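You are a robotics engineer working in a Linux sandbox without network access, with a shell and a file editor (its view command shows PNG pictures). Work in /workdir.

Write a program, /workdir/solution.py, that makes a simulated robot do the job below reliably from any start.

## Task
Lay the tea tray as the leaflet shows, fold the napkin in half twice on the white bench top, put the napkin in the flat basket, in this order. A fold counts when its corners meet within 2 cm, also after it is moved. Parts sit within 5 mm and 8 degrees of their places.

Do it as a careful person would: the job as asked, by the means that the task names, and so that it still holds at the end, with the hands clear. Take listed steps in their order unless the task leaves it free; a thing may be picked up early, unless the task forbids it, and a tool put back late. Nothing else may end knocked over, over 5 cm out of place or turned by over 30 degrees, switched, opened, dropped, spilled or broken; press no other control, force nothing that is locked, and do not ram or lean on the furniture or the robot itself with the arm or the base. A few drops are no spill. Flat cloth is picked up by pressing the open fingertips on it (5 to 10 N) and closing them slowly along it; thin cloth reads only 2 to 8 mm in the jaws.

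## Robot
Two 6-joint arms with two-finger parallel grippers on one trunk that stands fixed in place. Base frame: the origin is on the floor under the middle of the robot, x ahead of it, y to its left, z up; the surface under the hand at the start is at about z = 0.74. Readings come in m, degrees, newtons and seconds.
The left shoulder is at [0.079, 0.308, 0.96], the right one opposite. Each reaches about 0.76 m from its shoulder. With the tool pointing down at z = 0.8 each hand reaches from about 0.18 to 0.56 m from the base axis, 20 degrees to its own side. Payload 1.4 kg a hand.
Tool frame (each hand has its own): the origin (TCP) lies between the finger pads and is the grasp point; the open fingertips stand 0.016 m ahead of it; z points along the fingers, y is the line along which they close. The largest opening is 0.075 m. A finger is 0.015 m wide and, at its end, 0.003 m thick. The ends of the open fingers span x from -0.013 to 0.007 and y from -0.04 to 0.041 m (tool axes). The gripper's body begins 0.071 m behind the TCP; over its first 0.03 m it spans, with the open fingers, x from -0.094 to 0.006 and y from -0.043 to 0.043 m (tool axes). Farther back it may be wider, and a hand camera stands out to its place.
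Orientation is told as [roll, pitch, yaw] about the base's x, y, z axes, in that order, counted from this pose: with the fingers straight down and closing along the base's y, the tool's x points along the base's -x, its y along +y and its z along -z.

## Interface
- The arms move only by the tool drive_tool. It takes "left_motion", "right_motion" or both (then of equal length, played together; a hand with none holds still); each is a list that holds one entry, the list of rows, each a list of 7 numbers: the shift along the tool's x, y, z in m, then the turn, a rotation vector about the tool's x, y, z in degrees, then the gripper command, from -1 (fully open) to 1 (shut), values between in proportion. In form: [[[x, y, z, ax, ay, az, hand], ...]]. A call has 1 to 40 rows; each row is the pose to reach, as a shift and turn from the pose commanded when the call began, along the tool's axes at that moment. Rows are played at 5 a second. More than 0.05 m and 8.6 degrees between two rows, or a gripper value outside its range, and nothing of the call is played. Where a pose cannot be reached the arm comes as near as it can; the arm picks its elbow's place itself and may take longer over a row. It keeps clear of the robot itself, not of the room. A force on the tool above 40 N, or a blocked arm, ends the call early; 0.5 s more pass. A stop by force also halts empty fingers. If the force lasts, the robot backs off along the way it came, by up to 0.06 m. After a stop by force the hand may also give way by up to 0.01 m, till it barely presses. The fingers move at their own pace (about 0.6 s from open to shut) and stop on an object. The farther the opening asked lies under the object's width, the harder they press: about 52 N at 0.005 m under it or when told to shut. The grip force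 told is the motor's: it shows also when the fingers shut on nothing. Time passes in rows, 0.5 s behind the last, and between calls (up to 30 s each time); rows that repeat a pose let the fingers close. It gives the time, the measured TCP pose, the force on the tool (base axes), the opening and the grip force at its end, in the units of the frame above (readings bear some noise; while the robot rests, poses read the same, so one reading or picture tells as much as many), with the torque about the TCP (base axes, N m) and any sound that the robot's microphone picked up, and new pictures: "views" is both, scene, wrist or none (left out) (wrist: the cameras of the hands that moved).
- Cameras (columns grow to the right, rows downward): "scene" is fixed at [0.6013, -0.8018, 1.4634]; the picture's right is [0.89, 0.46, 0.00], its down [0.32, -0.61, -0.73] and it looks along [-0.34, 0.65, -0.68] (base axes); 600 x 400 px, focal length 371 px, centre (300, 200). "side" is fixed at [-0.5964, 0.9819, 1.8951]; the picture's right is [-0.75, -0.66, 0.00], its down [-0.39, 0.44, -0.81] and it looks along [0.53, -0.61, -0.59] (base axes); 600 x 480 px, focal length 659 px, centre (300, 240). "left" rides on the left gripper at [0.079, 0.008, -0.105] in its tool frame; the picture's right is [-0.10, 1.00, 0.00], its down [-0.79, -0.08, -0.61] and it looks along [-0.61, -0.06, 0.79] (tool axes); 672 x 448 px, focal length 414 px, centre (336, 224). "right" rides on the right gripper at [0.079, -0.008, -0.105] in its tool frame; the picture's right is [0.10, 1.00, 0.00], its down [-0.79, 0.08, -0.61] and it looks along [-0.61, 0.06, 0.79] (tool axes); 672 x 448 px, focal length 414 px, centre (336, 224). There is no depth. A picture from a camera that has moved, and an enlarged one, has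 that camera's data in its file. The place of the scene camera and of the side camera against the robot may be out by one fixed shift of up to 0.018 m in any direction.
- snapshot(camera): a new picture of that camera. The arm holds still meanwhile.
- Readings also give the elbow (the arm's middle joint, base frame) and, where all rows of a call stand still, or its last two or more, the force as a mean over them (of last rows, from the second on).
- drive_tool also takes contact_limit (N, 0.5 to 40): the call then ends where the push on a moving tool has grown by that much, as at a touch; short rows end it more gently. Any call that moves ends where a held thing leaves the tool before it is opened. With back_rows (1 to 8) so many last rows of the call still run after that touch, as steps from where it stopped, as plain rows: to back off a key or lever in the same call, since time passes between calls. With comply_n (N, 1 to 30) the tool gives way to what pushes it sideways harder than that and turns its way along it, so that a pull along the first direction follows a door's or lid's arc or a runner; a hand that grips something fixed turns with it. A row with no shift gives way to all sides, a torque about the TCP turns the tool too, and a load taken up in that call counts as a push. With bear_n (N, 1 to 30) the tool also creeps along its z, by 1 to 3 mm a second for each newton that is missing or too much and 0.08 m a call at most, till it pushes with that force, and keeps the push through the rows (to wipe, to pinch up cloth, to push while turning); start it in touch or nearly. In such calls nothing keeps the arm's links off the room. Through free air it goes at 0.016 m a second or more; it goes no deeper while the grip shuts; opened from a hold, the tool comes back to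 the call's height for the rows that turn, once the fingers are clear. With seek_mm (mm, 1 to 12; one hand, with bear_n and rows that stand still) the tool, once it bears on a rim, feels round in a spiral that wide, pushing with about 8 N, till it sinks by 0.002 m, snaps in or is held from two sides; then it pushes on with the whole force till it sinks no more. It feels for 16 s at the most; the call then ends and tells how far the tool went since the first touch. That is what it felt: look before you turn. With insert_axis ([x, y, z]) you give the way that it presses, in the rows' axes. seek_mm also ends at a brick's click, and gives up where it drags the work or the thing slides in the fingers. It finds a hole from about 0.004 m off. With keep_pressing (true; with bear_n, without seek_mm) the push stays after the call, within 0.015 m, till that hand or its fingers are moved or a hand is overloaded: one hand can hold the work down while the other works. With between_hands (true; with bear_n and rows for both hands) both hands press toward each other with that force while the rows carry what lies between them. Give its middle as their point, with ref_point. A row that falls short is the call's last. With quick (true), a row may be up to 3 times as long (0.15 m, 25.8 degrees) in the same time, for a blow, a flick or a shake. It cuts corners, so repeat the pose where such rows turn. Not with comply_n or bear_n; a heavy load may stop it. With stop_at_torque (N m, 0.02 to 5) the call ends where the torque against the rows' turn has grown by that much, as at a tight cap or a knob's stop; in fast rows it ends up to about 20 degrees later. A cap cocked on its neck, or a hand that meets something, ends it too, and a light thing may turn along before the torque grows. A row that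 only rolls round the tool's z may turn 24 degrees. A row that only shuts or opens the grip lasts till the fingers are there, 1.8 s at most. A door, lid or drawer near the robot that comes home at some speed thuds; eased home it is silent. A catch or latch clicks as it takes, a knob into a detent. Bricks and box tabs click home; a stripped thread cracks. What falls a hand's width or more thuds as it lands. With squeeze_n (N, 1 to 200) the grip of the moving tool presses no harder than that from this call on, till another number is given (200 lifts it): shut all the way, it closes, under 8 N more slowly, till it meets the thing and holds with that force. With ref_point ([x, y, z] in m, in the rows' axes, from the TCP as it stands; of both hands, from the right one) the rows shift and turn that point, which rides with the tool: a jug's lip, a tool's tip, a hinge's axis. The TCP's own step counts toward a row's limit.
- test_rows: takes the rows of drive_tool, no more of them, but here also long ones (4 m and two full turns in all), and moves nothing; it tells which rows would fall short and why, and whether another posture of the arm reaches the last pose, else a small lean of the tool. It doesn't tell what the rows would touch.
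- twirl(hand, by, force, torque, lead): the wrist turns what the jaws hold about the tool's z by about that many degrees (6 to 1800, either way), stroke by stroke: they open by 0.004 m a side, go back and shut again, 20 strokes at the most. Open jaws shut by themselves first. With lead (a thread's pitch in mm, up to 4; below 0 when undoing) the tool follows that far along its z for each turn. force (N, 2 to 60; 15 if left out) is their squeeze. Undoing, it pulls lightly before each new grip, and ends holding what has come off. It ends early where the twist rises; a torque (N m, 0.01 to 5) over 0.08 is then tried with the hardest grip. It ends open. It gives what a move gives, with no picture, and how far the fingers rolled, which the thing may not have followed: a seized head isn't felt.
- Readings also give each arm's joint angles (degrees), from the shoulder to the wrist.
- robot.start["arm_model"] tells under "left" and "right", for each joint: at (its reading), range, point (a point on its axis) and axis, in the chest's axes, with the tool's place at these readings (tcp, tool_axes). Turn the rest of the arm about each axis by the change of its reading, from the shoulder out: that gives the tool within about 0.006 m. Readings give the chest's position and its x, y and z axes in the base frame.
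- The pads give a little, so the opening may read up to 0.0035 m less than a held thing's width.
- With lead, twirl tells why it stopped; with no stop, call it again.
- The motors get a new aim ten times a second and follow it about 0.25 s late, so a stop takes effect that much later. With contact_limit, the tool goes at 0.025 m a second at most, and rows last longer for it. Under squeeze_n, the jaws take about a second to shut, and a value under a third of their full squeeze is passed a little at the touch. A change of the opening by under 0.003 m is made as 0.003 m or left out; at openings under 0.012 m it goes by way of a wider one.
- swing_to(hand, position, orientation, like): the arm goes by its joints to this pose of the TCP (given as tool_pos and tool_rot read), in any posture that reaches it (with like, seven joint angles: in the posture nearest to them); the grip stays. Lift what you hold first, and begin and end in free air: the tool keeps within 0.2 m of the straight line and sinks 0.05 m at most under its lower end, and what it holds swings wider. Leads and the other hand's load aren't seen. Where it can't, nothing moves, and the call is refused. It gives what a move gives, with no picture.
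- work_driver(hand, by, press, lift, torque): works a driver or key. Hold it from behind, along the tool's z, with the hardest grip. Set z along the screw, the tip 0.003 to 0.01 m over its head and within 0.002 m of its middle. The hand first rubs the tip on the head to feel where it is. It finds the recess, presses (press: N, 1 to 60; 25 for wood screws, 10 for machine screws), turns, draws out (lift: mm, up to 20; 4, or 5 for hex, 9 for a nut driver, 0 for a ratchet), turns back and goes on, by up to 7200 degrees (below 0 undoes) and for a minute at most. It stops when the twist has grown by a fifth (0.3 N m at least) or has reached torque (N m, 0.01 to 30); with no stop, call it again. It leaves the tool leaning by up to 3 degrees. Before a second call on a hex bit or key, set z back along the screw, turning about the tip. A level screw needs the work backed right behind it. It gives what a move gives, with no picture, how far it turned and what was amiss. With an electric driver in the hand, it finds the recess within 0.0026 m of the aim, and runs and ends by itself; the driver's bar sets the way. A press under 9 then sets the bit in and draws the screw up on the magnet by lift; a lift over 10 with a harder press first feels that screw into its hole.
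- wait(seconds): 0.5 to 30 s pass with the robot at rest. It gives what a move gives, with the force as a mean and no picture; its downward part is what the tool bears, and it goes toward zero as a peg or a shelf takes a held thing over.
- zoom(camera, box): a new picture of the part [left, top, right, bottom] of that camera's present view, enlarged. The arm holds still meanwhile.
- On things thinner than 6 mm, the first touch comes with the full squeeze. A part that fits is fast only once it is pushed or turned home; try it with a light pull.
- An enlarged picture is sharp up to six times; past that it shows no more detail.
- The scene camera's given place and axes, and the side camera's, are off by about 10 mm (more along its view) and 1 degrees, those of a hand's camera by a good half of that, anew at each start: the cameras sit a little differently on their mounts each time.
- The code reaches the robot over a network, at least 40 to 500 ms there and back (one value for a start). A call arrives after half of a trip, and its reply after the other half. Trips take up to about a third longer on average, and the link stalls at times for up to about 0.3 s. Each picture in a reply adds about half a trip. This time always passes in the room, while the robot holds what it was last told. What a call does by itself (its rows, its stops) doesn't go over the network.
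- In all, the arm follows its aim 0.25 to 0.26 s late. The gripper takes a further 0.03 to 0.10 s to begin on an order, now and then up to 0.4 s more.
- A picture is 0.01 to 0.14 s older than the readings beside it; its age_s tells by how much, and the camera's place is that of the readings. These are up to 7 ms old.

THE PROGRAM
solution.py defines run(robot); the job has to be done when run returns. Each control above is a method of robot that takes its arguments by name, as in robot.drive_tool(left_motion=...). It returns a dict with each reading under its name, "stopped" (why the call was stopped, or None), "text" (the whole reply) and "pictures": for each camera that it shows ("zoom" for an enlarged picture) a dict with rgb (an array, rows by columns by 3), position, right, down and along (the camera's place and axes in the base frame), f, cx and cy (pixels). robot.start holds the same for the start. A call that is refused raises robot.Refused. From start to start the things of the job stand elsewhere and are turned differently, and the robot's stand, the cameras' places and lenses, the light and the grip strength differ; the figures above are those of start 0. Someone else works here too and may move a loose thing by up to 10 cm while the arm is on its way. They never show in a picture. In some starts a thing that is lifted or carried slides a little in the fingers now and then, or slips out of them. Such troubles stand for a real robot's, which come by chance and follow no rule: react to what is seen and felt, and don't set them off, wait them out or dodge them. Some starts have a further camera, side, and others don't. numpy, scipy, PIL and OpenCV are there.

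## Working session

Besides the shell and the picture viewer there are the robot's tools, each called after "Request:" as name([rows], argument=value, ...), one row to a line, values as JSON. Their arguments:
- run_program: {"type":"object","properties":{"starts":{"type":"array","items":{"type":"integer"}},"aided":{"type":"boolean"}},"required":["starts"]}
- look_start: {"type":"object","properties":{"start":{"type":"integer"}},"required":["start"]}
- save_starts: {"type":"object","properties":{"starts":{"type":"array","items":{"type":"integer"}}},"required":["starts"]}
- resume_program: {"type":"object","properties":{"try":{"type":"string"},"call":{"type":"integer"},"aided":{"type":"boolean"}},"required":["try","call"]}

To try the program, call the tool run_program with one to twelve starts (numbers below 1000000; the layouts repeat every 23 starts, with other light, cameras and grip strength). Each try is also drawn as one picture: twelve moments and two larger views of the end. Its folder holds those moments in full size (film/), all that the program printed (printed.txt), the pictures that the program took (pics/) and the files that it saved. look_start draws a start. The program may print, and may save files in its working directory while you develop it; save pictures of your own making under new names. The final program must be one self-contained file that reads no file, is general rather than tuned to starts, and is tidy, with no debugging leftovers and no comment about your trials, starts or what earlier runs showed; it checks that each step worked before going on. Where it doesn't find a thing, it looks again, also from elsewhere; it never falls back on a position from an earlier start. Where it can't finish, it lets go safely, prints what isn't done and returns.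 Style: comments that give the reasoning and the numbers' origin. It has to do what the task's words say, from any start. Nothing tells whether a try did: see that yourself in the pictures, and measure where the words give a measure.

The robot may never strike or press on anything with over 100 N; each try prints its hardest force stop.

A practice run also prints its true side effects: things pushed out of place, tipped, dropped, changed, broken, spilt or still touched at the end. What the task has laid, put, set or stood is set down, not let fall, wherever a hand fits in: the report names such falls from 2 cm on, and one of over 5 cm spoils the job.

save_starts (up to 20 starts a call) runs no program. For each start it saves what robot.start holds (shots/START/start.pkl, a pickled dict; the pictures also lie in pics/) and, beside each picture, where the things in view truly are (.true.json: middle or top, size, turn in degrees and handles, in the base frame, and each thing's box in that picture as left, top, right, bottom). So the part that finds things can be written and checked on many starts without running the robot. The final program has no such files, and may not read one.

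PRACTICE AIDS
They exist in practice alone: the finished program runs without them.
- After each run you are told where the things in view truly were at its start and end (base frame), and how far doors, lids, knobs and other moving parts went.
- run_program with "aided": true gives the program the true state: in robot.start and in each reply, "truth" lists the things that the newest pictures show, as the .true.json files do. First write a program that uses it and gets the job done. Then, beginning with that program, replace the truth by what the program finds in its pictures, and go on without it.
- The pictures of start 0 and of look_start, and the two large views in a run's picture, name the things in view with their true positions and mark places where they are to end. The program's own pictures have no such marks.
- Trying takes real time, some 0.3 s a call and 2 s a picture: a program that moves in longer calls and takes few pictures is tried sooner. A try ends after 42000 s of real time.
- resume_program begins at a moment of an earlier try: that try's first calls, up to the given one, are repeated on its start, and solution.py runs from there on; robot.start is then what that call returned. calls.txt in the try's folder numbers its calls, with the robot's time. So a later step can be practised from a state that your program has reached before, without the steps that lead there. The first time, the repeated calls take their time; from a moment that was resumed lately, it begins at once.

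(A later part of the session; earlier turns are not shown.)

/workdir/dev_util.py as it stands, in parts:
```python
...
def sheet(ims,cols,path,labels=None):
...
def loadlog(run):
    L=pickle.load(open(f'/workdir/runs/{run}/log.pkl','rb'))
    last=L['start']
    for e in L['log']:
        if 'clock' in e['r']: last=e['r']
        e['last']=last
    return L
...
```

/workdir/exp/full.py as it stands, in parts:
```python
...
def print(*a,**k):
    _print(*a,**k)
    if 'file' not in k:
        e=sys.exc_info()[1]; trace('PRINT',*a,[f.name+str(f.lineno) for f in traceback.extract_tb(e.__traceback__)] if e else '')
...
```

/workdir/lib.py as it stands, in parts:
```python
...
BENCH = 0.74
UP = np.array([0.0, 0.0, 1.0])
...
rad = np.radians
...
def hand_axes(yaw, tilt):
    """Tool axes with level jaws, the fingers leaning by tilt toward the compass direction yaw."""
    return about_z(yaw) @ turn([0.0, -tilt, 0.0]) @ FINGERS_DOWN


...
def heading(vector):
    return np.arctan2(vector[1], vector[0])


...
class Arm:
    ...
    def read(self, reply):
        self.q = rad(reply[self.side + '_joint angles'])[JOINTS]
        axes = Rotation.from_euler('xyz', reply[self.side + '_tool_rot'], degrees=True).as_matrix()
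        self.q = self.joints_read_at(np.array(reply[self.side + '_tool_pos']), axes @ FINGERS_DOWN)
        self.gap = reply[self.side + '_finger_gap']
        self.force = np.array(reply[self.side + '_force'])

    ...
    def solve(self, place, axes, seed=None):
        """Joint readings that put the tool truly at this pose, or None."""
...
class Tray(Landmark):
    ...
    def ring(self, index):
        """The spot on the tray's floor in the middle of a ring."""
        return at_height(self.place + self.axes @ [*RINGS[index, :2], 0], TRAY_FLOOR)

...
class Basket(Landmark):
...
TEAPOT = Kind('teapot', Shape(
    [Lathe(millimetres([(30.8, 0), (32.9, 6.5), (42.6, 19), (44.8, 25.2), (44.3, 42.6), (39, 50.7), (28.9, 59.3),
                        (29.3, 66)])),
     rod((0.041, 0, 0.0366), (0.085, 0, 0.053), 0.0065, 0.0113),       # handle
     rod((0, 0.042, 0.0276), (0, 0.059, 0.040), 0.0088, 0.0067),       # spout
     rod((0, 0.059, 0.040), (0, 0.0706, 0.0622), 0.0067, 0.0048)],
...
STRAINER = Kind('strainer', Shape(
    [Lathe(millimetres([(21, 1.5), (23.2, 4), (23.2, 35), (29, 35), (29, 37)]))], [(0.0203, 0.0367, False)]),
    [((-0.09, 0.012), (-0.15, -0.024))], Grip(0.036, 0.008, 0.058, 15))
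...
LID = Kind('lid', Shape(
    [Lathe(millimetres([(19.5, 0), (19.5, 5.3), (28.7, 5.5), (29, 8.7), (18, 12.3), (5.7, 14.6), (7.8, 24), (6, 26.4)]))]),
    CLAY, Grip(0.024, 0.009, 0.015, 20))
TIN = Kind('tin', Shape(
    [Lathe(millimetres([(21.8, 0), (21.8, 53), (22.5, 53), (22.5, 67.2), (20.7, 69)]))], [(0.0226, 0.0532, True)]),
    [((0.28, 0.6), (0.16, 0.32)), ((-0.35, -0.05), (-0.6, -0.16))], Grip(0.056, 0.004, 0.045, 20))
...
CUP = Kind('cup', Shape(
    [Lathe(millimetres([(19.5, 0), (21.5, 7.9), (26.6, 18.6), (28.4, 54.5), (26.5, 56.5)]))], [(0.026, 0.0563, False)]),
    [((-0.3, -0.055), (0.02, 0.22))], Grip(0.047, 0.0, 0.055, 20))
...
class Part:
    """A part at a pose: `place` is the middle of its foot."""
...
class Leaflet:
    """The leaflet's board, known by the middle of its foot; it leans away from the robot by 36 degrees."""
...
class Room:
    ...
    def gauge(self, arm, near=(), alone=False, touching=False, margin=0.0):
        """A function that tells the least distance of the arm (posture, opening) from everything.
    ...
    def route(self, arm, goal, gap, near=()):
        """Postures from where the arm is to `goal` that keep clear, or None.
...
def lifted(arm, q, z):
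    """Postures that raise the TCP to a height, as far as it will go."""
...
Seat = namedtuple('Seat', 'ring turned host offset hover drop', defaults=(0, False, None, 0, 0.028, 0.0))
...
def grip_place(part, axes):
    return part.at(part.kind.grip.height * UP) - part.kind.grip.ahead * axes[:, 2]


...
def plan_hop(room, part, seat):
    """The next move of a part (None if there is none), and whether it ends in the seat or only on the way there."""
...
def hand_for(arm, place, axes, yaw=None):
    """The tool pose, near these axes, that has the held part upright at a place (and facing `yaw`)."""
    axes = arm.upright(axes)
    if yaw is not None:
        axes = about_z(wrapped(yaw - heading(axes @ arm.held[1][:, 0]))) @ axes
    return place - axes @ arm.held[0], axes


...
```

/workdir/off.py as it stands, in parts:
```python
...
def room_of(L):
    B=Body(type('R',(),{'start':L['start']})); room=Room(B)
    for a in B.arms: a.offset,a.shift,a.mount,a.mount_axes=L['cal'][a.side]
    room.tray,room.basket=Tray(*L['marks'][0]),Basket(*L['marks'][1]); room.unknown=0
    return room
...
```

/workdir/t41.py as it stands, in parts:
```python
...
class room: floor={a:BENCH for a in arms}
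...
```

```bash
cd /workdir; for s in 337 341 342 339; do ls runs/055_start$s; ls runs/055_start$s/pics | grep png | tr '\n' ' '; echo; done; head -3 runs/055_start337/calls.txt; cat runs/055_start337/pics/$(ls runs/055_start337/pics | grep json | sed -n 30p); grep -n "^STRAINER\|^FLANGE" -A4 src/45_parts.py; cat src/50_room.py
```

```text
calls.txt
film
film.png
pics
printed.txt
solution.py
000_left.png 000_right.png 000_scene.png 000_side.png 006_left.png 008_left.png 010_left.png 013_left.png 016_left.png 018_left.png 021_left.png 023_left.png 026_left.png 029_left.png 032_left.png 036_right.png 039_right.png 041_right.png 043_right.png 046_right.png 048_right.png 051_right.png 053_right.png 056_right.png 059_right.png 062_right.png 065_right.png 067_right.png 069_right.png 073_left.png 076_left.png 080_left.png 089_left.png 091_left.png 097_left.png 107_left.png 110_right.png 113_right.png 120_right.png 123_right.png 136_left.png 140_left.png 156_left.png 159_right.png 162_right.png 164_right.png 167_left.png 170_left.png 172_left.png 174_left.png 177_right.png 179_right.png 182_right.png 184_right.png 187_left.png 190_left.png 192_left.png 194_left.png 196_left.png 198_left.png 202_right.png 204_right.png 206_right.png 208_right.png 211_right.png 213_right.png 221_left.png 224_right.png 226_right.png 228_right.png 232_left.png 234_left.png 236_left.png 238_left.png 241_right.png 243_right.png 245_right.png 247_right.png 251_left.png 253_left.png 255_left.png 257_left.png 259_left.png 262_left.png 265_right.png 267_right.png 269_right.png 271_right.png 273_right.png 276_right.png 283_left.png 286_right.png 289_right.png 291_right.png 294_left.png 296_left.png 298_left.png 300_left.png 304_right.png 306_right.png 308_right.png 310_right.png 313_left.png 315_left.png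 317_left.png 320_left.png 322_left.png 324_left.png 327_right.png 329_right.png 331_right.png 333_right.png 335_right.png 338_right.png 345_left.png 348_right.png 350_right.png 352_right.png 356_left.png 358_left.png 360_left.png 362_left.png 365_right.png 367_right.png 369_right.png 371_right.png 375_left.png 377_left.png 379_left.png 381_left.png 383_left.png 385_left.png 388_right.png 390_right.png 392_right.png 395_right.png 397_right.png 399_right.png 406_left.png 409_right.png 411_right.png 413_right.png 417_left.png 419_left.png 421_left.png 423_left.png 426_right.png 428_right.png 430_right.png 432_right.png 435_left.png 437_left.png 440_left.png 442_left.png 444_left.png 446_left.png 449_right.png 451_right.png 453_right.png 455_right.png 457_right.png 459_right.png 
calls.txt
film
film.png
pics
printed.txt
solution.py
000_left.png 000_right.png 000_scene.png 000_side.png 006_left.png 008_left.png 010_left.png 013_left.png 016_left.png 018_left.png 021_left.png 023_left.png 026_left.png 029_left.png 032_left.png 036_right.png 038_right.png 041_right.png 043_right.png 045_right.png 048_right.png 051_right.png 053_right.png 056_right.png 058_right.png 061_right.png 064_right.png 066_right.png 068_right.png 072_left.png 075_left.png 077_left.png 079_left.png 082_left.png 084_left.png 086_left.png 090_right.png 092_right.png 094_right.png 097_right.png 099_right.png 101_right.png 105_left.png 109_left.png 119_left.png 121_left.png 126_left.png 138_left.png 142_right.png 145_right.png 160_left.png 164_right.png 167_left.png 170_right.png 173_right.png 177_right.png 184_left.png 188_right.png 191_left.png 195_right.png 198_right.png 205_left.png 209_right.png 212_left.png 215_right.png 218_right.png 226_left.png 229_right.png 233_left.png 236_right.png 239_right.png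 246_left.png 250_right.png 253_left.png 256_right.png 260_right.png 
calls.txt
film
film.png
pics
printed.txt
solution.py
000_left.png 000_right.png 000_scene.png 000_side.png 006_left.png 009_left.png 011_left.png 014_left.png 017_left.png 019_left.png 022_left.png 025_left.png 027_left.png 030_left.png 033_left.png 037_right.png 040_right.png 042_right.png 045_right.png 047_right.png 050_right.png 053_right.png 055_right.png 058_right.png 061_right.png 064_right.png 067_right.png 069_right.png 071_right.png 075_left.png 078_left.png 080_left.png 089_left.png 091_left.png 096_left.png 105_left.png 108_right.png 111_right.png 118_right.png 123_right.png 125_right.png 140_left.png 144_right.png 147_left.png 151_right.png 153_right.png 161_right.png 165_right.png 167_right.png 182_left.png 186_right.png 189_left.png 192_right.png 196_right.png 203_right.png 207_right.png 209_right.png 220_left.png 224_right.png 227_left.png 230_right.png 235_right.png 243_right.png 247_right.png 249_right.png 264_left.png 268_right.png 271_left.png 274_right.png 278_right.png 285_right.png 289_right.png 291_right.png 306_left.png 309_right.png 312_left.png 316_right.png 320_right.png 328_right.png 332_right.png 334_right.png 
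calls.txt
film
film.png
pics
printed.txt
solution.py
000_left.png 000_right.png 000_scene.png 000_side.png 006_left.png 008_left.png 011_left.png 013_left.png 016_left.png 018_left.png 021_left.png 023_left.png 026_left.png 028_left.png 031_left.png 035_right.png 038_right.png 040_right.png 043_right.png 045_right.png 048_right.png 051_right.png 053_right.png 056_right.png 058_right.png 061_right.png 064_right.png 066_right.png 068_right.png 072_left.png 075_left.png 079_left.png 088_left.png 090_left.png 095_left.png 106_left.png 109_right.png 113_right.png 118_right.png 121_right.png 131_left.png 135_left.png 144_left.png 146_left.png 152_left.png 160_left.png 164_right.png 168_right.png 177_right.png 179_right.png 194_left.png 197_left.png 205_left.png 208_left.png 211_left.png 222_left.png 225_left.png 228_left.png 237_left.png 239_left.png 245_left.png 255_left.png 257_left.png 260_left.png 269_left.png 271_left.png 276_left.png 288_left.png 291_right.png 294_right.png 300_right.png 302_right.png 307_right.png 318_right.png 320_right.png 324_right.png 332_right.png 335_right.png 338_right.png 349_right.png 352_left.png 354_left.png 357_left.png 359_left.png 362_right.png 364_right.png 366_right.png 371_right.png 392_right.png 394_right.png 396_right.png 398_right.png 401_right.png 403_right.png 416_right.png 418_right.png 420_right.png 422_right.png 424_right.png 427_right.png 443_left.png 446_left.png 460_left.png 471_right.png 473_right.png 475_right.png 477_right.png 486_right.png 488_right.png 501_right.png 504_right.png 514_right.png 516_right.png 529_right.png 531_right.png 533_right.png 547_right.png 549_right.png 555_right.png 557_right.png 559_right.png 561_right.png 575_right.png 577_right.png 590_right.png 592_right.png 594_right.png 596_right.png 598_right.png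 603_right.png 630_right.png 632_right.png 635_right.png 637_right.png 639_right.png 641_right.png 647_right.png 649_right.png 651_right.png 653_right.png 655_right.png 657_right.png 663_right.png 665_right.png 667_right.png 669_right.png 671_right.png 673_right.png 680_right.png 682_right.png 684_right.png 
1 0.8 s swing_to
2 1.6 s swing_to
3 4.4 s drive_tool
{"position": [0.1909, 0.3291, 1.096], "right": [-0.1358, 0.9904, -0.0246], "down": [0.8307, 0.1273, 0.542], "along": [0.5399, 0.0532, -0.8401], "f": 414.2, "cx": 336.0, "cy": 224.0, "age_s": 0.041}21:STRAINER = Kind('strainer', Shape(
22-    [Lathe(millimetres([(21, 1.5), (23.2, 4), (23.2, 35), (29, 35), (29, 37)]))], [(0.0203, 0.0367, False)]),
23-    [((-0.09, 0.012), (-0.15, -0.024))], Grip(0.036, 0.008, 0.058, 15))
24-# All that shows of the strainer once it hangs in the teapot.
25:FLANGE = STRAINER._replace(shape=Shape([Lathe(millimetres([(29, 35), (29, 37)]))], STRAINER.shape.circles))
26-LID = Kind('lid', Shape(
27-    [Lathe(millimetres([(19.5, 0), (19.5, 5.3), (28.7, 5.5), (29, 8.7), (18, 12.3), (5.7, 14.6), (7.8, 24), (6, 26.4)]))]),
28-    CLAY, Grip(0.024, 0.009, 0.015, 20))
29-TIN = Kind('tin', Shape(
# ---------------------------------------------------------------- keeping clear

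def finger_balls():
    """Balls (x, y, z, radius) that fill one finger, in the tool frame with y from its inner face."""
    balls = []
    for z in (0.014, 0.008, 0.001, -0.008, -0.019, -0.032, -0.047, -0.062):
        radius = np.interp(z, [-0.07, -0.051, -0.013, 0.016], [0.026, 0.021, 0.007, 0.003]) / 2
        far = np.interp(z, [-0.065, -0.033, 0.001, 0.016], [-0.09, -0.048, -0.018, -0.0054])
        count = int((0.006 - far) / max(2.5 * radius, 0.008)) + 1
        balls += [(x, radius, z, radius) for x in np.linspace(far + radius, 0.006 - radius, count)]
    return np.array(balls)


FINGER_BALLS = finger_balls()
OPEN_FINGERS = np.vstack([(FINGER_BALLS + [0, FULL_GAP / 2, 0, 0]) * [1, side, 1, 1] for side in (1, -1)])
# The gripper's body, the wrist behind it (0.044 off the TCP) and the camera's rod, with some room to spare.
HAND_BALLS = np.array([(x, y, -0.09, 0.022) for x in (-0.076, -0.044, -0.012) for y in (-0.028, 0, 0.028)]
                      + [(-0.044, 0, z, 0.04) for z in (-0.125, -0.16, -0.2)]
                      + [(x, 0, -0.116, 0.012) for x in (0.005, 0.025, 0.045, 0.065)])
# The slab that carries the shoulders, as the robot's own reach test bounds it.
SLAB_FRONT, SLAB_TOP, SLAB_HALF = 0.15, 0.85, 0.52
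# From the camera toward the middle of what the fingers leave free of its picture (tool axes).
SIGHT_LINE = np.array([-0.454, 0.0, 0.891])
RISES = (0, 0.008, 0.016, 0.028, 0.042, 0.06, 0.085, 0.12, 0.16)


def arm_balls(arm, q, gap):
    """Balls that fill the arm from its elbow on: (centres, radii), the fingers' first."""
    place, axes, joints = arm.true_chain(q)
    finger = FINGER_BALLS + [0, gap / 2, 0, 0]
    camera = np.r_[arm.mount - 0.009 * arm.mount_axes[:, 2], 0.017]
    hand = np.vstack([finger, finger * [1, -1, 1, 1], HAND_BALLS, camera])
    motor = joints[5] + 0.065 * unit(cross(cross(axes[:, 2], joints[4] - joints[5]), axes[:, 2])) + 0.03 * -axes[:, 2]
    links = np.vstack([motor, np.linspace(joints[3], joints[2], 6), np.linspace(joints[2], joints[1], 6)[1:4]])
    return np.vstack([place + hand[:, :3] @ axes.T, links]), np.r_[hand[:, 3], np.full(len(links), 0.045)]


def rim_points(landmark, half, top):
    """Points along the top of a landmark's rectangular rim."""
    t = np.linspace(-1, 1, 60)
    square = np.vstack([np.c_[t, 0 * t + side][:, ::way] for side in (-1, 1) for way in (-1, 1)])
    return np.c_[landmark.place[:2] + square * half @ landmark.axes[:2, :2].T, np.full(len(square), top)]


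class Room:
    """What is known to stand on the bench, and the ways round it."""

    def __init__(self, body):
        self.body, self.parts = body, []
        self.tray = self.basket = None
        self.leaflet = Leaflet([0.63, 0.0, BENCH], 0.0, 1.0)
        self.unknown = 0.08        # up to this height anything may stand, till the parts are found
        self.label_known = False   # whether the tin's turn has been read off an edge of its label
        self.cloth = None          # the napkin's outline as it was last seen
        self.napkin = None         # a frame in the middle of where the napkin should be now

    def others(self, part):
        return [other for other in self.parts if other is not part]

    def note_label(self, tin, view, others=()):
        self.label_known |= read_label(tin, view, others, guess=not self.label_known)

    def gauge(self, arm, near=(), alone=False, touching=False, margin=0.0):
        """A function that tells the least distance of the arm (posture, opening) from everything.

        The parts in `near` are being worked on and may come 8 mm closer; the others count as `margin` larger.
        `alone` leaves the other arm out, and `touching` lets the fingers come down on the bench.
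        """
        others = [part for part in self.parts if part not in near and part is not arm.load]
        skins = [[part.at(part.kind.shape.skin) for part in parts] for parts in (near, others)]
        # A load may slide down in the fingers on its way, so it counts the rims as higher.
        rims = [rim_points(thing, half, top + 0.008 * bool(arm.load)) for thing, half, top
                in ((self.tray, TRAY_HALF, TRAY_RIM), (self.basket, BASKET_HALF, BASKET_RIM)) if thing]
        trees = [(cKDTree(np.vstack(points)), allowance) for points, allowance in zip(skins + [rims], (0.008, -margin, 0.0)) if points]
        other = self.body.other(arm)
        other_centres, other_radii = arm_balls(other, other.goal, other.jaws)
        fingers, ground = 2 * len(FINGER_BALLS), BENCH + self.unknown
        load = arm.load and arm.held[0] + arm.load.kind.shape.skin[::3] @ arm.held[1].T

        def clearance(q, gap):
            centres, radii = arm_balls(arm, q, gap)
            distances = [] if alone else [(cdist(centres, other_centres) - radii[:, None] - other_radii).min() - 0.01]
            centres, radii = centres[:-3], radii[:-3]
            distances.append((centres[fingers:, 2] - radii[fingers:]).min() - ground)
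            distances += [] if touching else [centres[:, 2].min() - ground + 0.012]
            if load is not None:
                place, axes = arm.pose(q)
                centres, radii = np.vstack([centres, place + load @ axes.T]), np.r_[radii, np.zeros(len(load))]
            for gaps in (from_trunk(centres), self.leaflet.distance(centres),
                         *(tree.query(centres, distance_upper_bound=0.1)[0] + more for tree, more in trees)):
                distances.append((gaps - radii).min())
            # The robot refuses to bring the camera or the open fingers near its trunk, and goes by its readings in that.
            place, axes = arm.chain(q)[:2]
            guarded = np.vstack([OPEN_FINGERS, np.r_[MOUNTS[arm.side][0], 0.006]])
            return min(*distances, (from_trunk(place + guarded[:, :3] @ axes.T) - guarded[:, 3]).min() - 0.02)
        return clearance

    def route(self, arm, goal, gap, near=()):
        """Postures from where the arm is to `goal` that keep clear, or None.

        A part may slip from the fingers, so it stays upright and as low as it can: each 25 mm
        above its lower end counts as much as going the way once more.
        """
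        clearance = self.gauge(arm, near)
        ends = [(arm.pose(q)[0], clearance(q, gap) - 0.002) for q in (arm.goal, goal)]

        def clear(q):
            # 15 mm all round, or what the two ends leave while the hand is near them.
            return q is not None and clearance(q, gap) > min(
                0.015, *(space + 0.1 * apart(arm.pose(q)[0], end) for end, space in ends))
        best, least = None, np.inf
        for bow in (0, 0.04, -0.04, 0.08, -0.08, 0.13, -0.13, 0.2, -0.2):
            stations = sweep(arm, arm.goal, goal, bow)
            places = np.array([place for place, _, _ in stations])
            steps = np.linalg.norm(np.gradient(places, axis=0), axis=1) + 1e-3
            rises, cost = [], steps.sum()
            for step, (place, axes, seed) in zip(steps, stations):
                if cost < least:
                    rises.append(next((rise for rise in RISES if clear(drawn_in(arm, place + rise * UP, axes, seed))), np.inf))
                    cost += step * rises[-1] / (0.025 if arm.load else 0.2)
            if cost < least:
                track = over_rises(arm, stations, rises, goal)
                if track and all(map(clear, track)):
                    best, least = track, cost
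        return best

    def follow(self, arm, track, step=0.04, gap=None, **options):
        """Move through postures in free air."""
        if not self.body.play({arm: paced(arm, track, step)}, None if gap is None else {arm: gap}, **options):
            self.body.renew_aim(arm)
            raise Trouble(f'the {arm.side} arm was stopped on its way')

    def go(self, arm, goal, gap=FULL_GAP, near=()):
        """Take the empty hand to a posture; False if there is no clear way."""
        track = self.route(arm, goal, max(gap, arm.jaws), near)
        if track:
            self.follow(arm, track, gap=gap)
        return bool(track)

    def park(self, arm):
        """Take the hand up and out to its own side."""
        goal = arm.solve(np.array([0.22, 0.55 * arm.sign, 1.02]), hand_axes(0.9 * arm.sign, 0.3))
        if abs(goal - arm.goal).max() < 0.2 or self.go(arm, goal):
            return
        # From a tight place it may rise straight up with less room than a way needs.
        clearance, up = self.gauge(arm, touching=True), lifted(arm, arm.goal, 0.97)
        if min(clearance(q, arm.jaws) for q in up) > min(0.0, clearance(arm.goal, arm.jaws)) - 0.003:
            self.follow(arm, up, 0.02)
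        if not self.go(arm, goal):
            raise Trouble(f'no way to take the {arm.side} arm aside')

    def peer(self, arm, spot, yaw, tilt, distance):
        """A picture of a spot, from as near to this direction (degrees) and distance as can be, or None."""
        clearance = self.gauge(arm)
        options = product((0, 15, -15, 35, -35), (0, 8, -8, 16, 26, 36), (1, 0.88, 1.12, 0.76, 1.3))
        for swing, lean, share in sorted(options, key=lambda o: abs(o[0]) / 2 + abs(o[1]) + 60 * abs(o[2] - 1)):
            axes = hand_axes(rad(yaw + swing), rad(tilt + lean))
            goal = arm.solve(spot - axes @ (share * distance * SIGHT_LINE + arm.mount), axes)
            try:
                if goal is not None and arm.elbow(goal) > EASY_ELBOW and clearance(goal, FULL_GAP) > 0.02 and self.go(arm, goal):
                    return self.body.look(arm)
            except Trouble:
                break
        return None


def from_trunk(points):
    """Distance of points from the slab and the two shoulder posts on it."""
    x, y, z = points.T
    beyond = np.maximum(np.c_[x - SLAB_FRONT, abs(y) - SLAB_HALF, z - SLAB_TOP], 0)
    return np.minimum(np.linalg.norm(beyond, axis=1), np.maximum(np.hypot(x - 0.06, abs(y) - 0.3) - 0.06, z - 1.02))


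def drawn_in(arm, place, axes, seed):
    """The posture for a pose; where reach runs out, the hand draws back toward the shoulder. None if that fails."""
    there = arm.pose(seed)
    if np.allclose(there[0], place, atol=1e-4) and np.allclose(there[1], axes, atol=1e-3):
        return seed
    back = -flat(arm.bearing(place)[0])
    postures = (arm.solve(place + by * back, axes, seed) for by in (0, 0.008, 0.02, 0.04, 0.07, 0.11))
    return next((q for q in postures if q is not None and arm.elbow(q) > min(arm.elbow(seed), EASY_ELBOW) - 0.03), None)


def lifted(arm, q, z):
    """Postures that raise the TCP to a height, as far as it will go."""
    (place, axes), track = arm.pose(q), [q]
    for height in np.linspace(place[2], z, int((z - place[2]) / 0.015) + 2)[1:] if z > place[2] + 0.002 else ():
        higher = drawn_in(arm, at_height(place, height), axes, track[-1])
        track += [] if higher is None else [higher]
    return track


def sweep(arm, start, end, bow):
    """Stations (place, axes, posture near it) on the joints' way, bowed aside in a half ellipse that deep."""
    p, far = arm.pose(start)[0], arm.pose(end)[0]
    aside = flat(heading(far - p) + np.pi / 2)
    count = int(max((np.linalg.norm(far - p) + 2 * abs(bow)) / 0.02, abs(end - start).max() / 0.12)) + 3
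    stations = []
    for angle in np.linspace(0, np.pi, count):
        q = start + (end - start) * (angle / np.pi + (1 - np.cos(angle)) / 2) / 2
        place, axes = arm.pose(q)
        if arm.load:
            place, axes = at_height(place, min(p[2], far[2])), arm.upright(axes)
        stations.append((place + bow * np.sin(angle) * aside, axes, q))
    return stations


def over_rises(arm, stations, rises, goal):
    """A track, in steps of 0.06 rad at most, that passes each station and its neighbours that high up, or None."""
    index = np.arange(len(rises))
    heights = np.array([place[2] for place, _, _ in stations]) + rises
    heights[[0, -1]] = np.maximum(heights[[0, -1]], [arm.pose(q)[0][2] for q in (arm.goal, goal)])
    if arm.load or max(rises) > 0:
        heights = (heights - 0.025 * np.maximum(abs(index - index[:, None]) - 1, 0)).max(axis=1)
    corners = [drawn_in(arm, at_height(place, z), axes, seed) for (place, axes, seed), z in zip(stations, heights)]
    if any(q is None for q in corners):
        return None
    return filled(lifted(arm, arm.goal, heights[0]) + corners[1:-1] + lifted(arm, goal, heights[-1])[::-1], 0.06)
```

```bash
cd /workdir && cat > t172.py <<'EOF'
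import sys,numpy as np,glob
from PIL import Image
from dev_util import sheet
ims=[];lab=[]
for a in sys.argv[2:]:
    s,ns=a.split(':')
    for n in ns.split(','):
        f=glob.glob(f'runs/{s}/pics/{int(n):03d}_*.png')[0]; im=np.array(Image.open(f).convert('RGB').resize((504,336)))[::-1,::-1]
        ims.append((255*(np.clip(im/np.percentile(im,97),0,1))**.7).astype(np.uint8)); lab.append(s[-3:]+' '+f.split('/')[-1][:5])
sheet(ims,int(sys.argv[1]),'v/a.png',lab)
EOF
python3 t172.py 4 055_start337:120,123,136,140,156,167 055_start341:142,145,164,170,173,177 055_start342:108,111,118,123; sed -n '105,135p' runs/055_start337/calls.txt | tr '\n' ';'; echo; diff <(cat old/src_053/*.py) <(cat src/*.py); cat final.py
```

```text
105 228.1 s drive_tool;106 229.3 s drive_tool;107 230.0 s drive_tool;108 231.0 s drive_tool;109 232.0 s drive_tool;110 233.8 s drive_tool;111 241.1 s drive_tool;112 246.3 s drive_tool;113 246.3 s snapshot;114 247.7 s drive_tool;115 248.5 s drive_tool;116 249.2 s drive_tool;117 249.3 s snapshot;118 251.4 s drive_tool;119 252.2 s drive_tool;120 254.4 s drive_tool;121 255.8 s drive_tool;122 256.7 s drive_tool;123 257.5 s swing_to;124 259.9 s drive_tool;125 265.7 s drive_tool;126 267.7 s drive_tool;127 268.9 s drive_tool;128 269.7 s swing_to;129 270.5 s drive_tool;130 274.0 s drive_tool;131 274.1 s snapshot;132 277.4 s drive_tool;133 282.2 s drive_tool;134 282.3 s snapshot;135 284.8 s drive_tool;
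1839a1840,1841
>     # The tin leans by about 7 degrees where its edge has come down on the ring; an upright tin then fits the picture badly.
>     lean = 7 if part.kind is TIN and seen.score < 0.76 else lean
2959a2962,2964
>     # A tuck can drag the whole napkin along, by about as much as a grip at its crease is deep.
>     if any(tucks.values()):
>         find_napkin(room, FOLDED_EDGE)
# builds the final file from src, without the development calls
import ast,glob,sys,re
head=open('head.txt').read()
text='\n\n\n'.join(open(f).read().strip('\n') for f in sorted(glob.glob('src/*.py')))+'\n'
drop=set()
for n in ast.walk(ast.parse(text)):
    if isinstance(n,(ast.Expr,ast.Assign)) and isinstance(n.value,ast.Call) and isinstance(n.value.func,ast.Name) and n.value.func.id in('trace','probe'):
        drop|=set(range(n.lineno,n.end_lineno+1))
text=head+''.join(l for i,l in enumerate(text.splitlines(True),1) if i not in drop)
text=re.sub(r'\n{4,}','\n\n\n',text)
ast.parse(text); open(sys.argv[1],'w').write(text)
print(len(text.splitlines()),'lines; longest',max(map(len,text.splitlines())))
```

View /workdir/v/a.png

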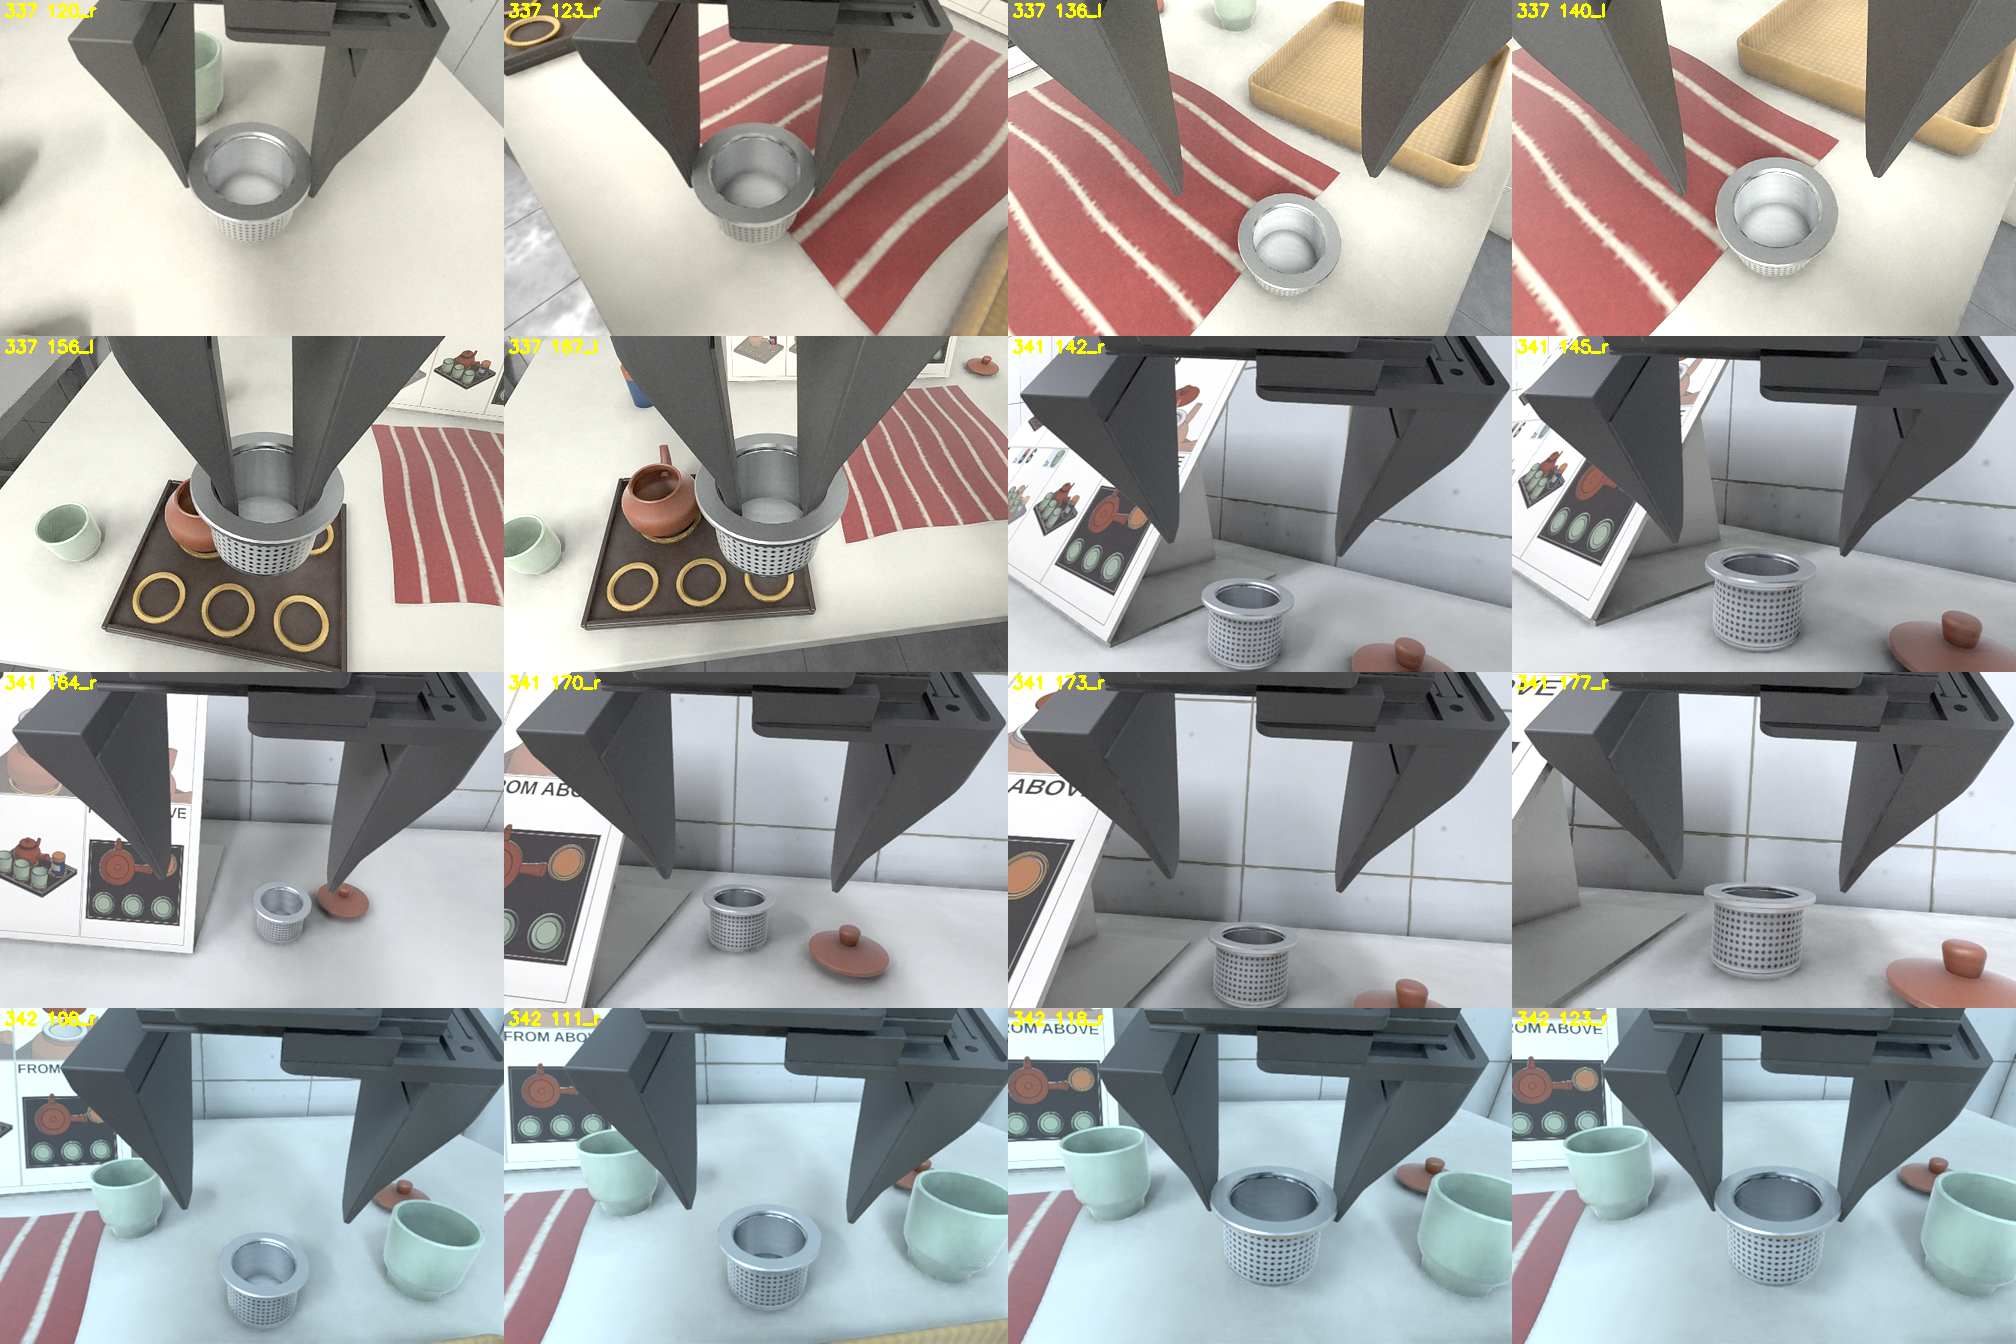

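```bash
cd /workdir && cat > t173.py <<'EOF'
from off import *
import time
L=loadlog('053_start331'); room=room_of(L)
for a in room.body.arms: a.read(L['start']); a.goal=a.q.copy()
room.tray,room.basket=Tray(.319,.146,rad(-95)),Basket(.32,-.442,rad(-91)); room.leaflet=Leaflet([.69,-.15,BENCH],0.,1.)
rng=np.random.default_rng(0)
for k in range(8):
    P=lambda K,x,y,z=BENCH:Part(K,np.array([x,y,z])+np.r_[rng.normal(0,.003,2),0],np.eye(3))
    pot=Part(TEAPOT,room.tray.ring(0),room.tray.axes); st=P(STRAINER,.48,-.414)
    room.parts=[pot,P(TIN,.436,.324),P(CUP,.615,.332),P(CUP,.578,-.316),P(CUP,.478,-.533),P(LID,.579,-.586),st]
    for a in room.body.arms: a.load=None; a.goal=a.solve(np.array([0.22,0.55*a.sign,1.02]),hand_axes(0.9*a.sign,0.3))
    hop,final=plan_hop(room,st,Seat(host=pot,offset=.031*UP,hover=.046,drop=.009)); arm=hop.arm
    place,axes=grip_place(st,hop.pick_axes),hop.pick_axes; q=arm.solve(place,axes); arm.load,arm.held=st,((st.place-place)@axes,axes.T@st.axes)
    arm.goal=arm.q=lifted(arm,q,place[2]+.028)[-1]
    goal=arm.solve(*hand_for(arm,hop.spot.place+.028*UP,hop.put_axes)); t=time.time(); tr=goal is not None and room.route(arm,goal,.058); g=room.gauge(arm)
    print(arm.side,final,round(hop.cost,1),hop.spot.place.round(3),[(int(np.degrees(heading(a[:,1])))-90,int(np.degrees(np.arccos(-a[2,2]))+.5)) for a in (hop.pick_axes,hop.put_axes)],'route',bool(tr),'ends %.0f %.0f'%(g(arm.goal,.058)*1e3,g(goal,.058)*1e3),np.degrees(arm.goal).round(),np.degrees(goal).round(),round(time.time()-t,1),flush=True)
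EOF
timeout 200 python3 t173.py; python3 t172.py 4 055_start339:473,486,504,516,547,549,555,561,575,577,590,596,603,630,635,639
```

```text
right False 0.5 [ 0.29 -0.07  0.74] [(0, 0), (45, 0)] route True ends 41 70 [-14.  55.  62.  64.  89. -13.] [ 44.  32. 104.  46.  89.   1.] 0.3
right False 0.5 [ 0.29 -0.07  0.74] [(-15, 0), (45, 0)] route True ends 34 70 [-16.  54.  65.  63.  89.   1.] [ 44.  32. 104.  46.  89.   1.] 0.3
right False 0.5 [ 0.29 -0.07  0.74] [(15, 0), (45, 0)] route True ends 44 70 [-13.  55.  63.  64.  90. -26.] [ 44.  32. 104.  46.  89.   1.] 0.4
right False 0.5 [ 0.29 -0.07  0.74] [(-15, 0), (45, 0)] route True ends 39 70 [-15.  55.  63.  64.  89.   1.] [ 44.  32. 104.  46.  89.   1.] 0.4
right False 0.5 [ 0.29 -0.07  0.74] [(15, 0), (45, 0)] route True ends 46 70 [-12.  55.  62.  64.  90. -26.] [ 44.  32. 104.  46.  89.   1.] 0.4
right False 0.5 [ 0.29 -0.07  0.74] [(-15, 0), (45, 0)] route True ends 40 70 [-16.  55.  62.  64.  89.   1.] [ 44.  32. 104.  46.  89.   1.] 0.4
right False 0.5 [ 0.29 -0.07  0.74] [(15, 0), (45, 0)] route True ends 44 70 [-13.  55.  63.  64.  90. -26.] [ 44.  32. 104.  46.  89.   1.] 0.4
right False 0.5 [ 0.29 -0.07  0.74] [(-15, 0), (45, 0)] route True ends 37 70 [-15.  54.  64.  63.  89.   1.] [ 44.  32. 104.  46.  89.   1.] 0.3
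```

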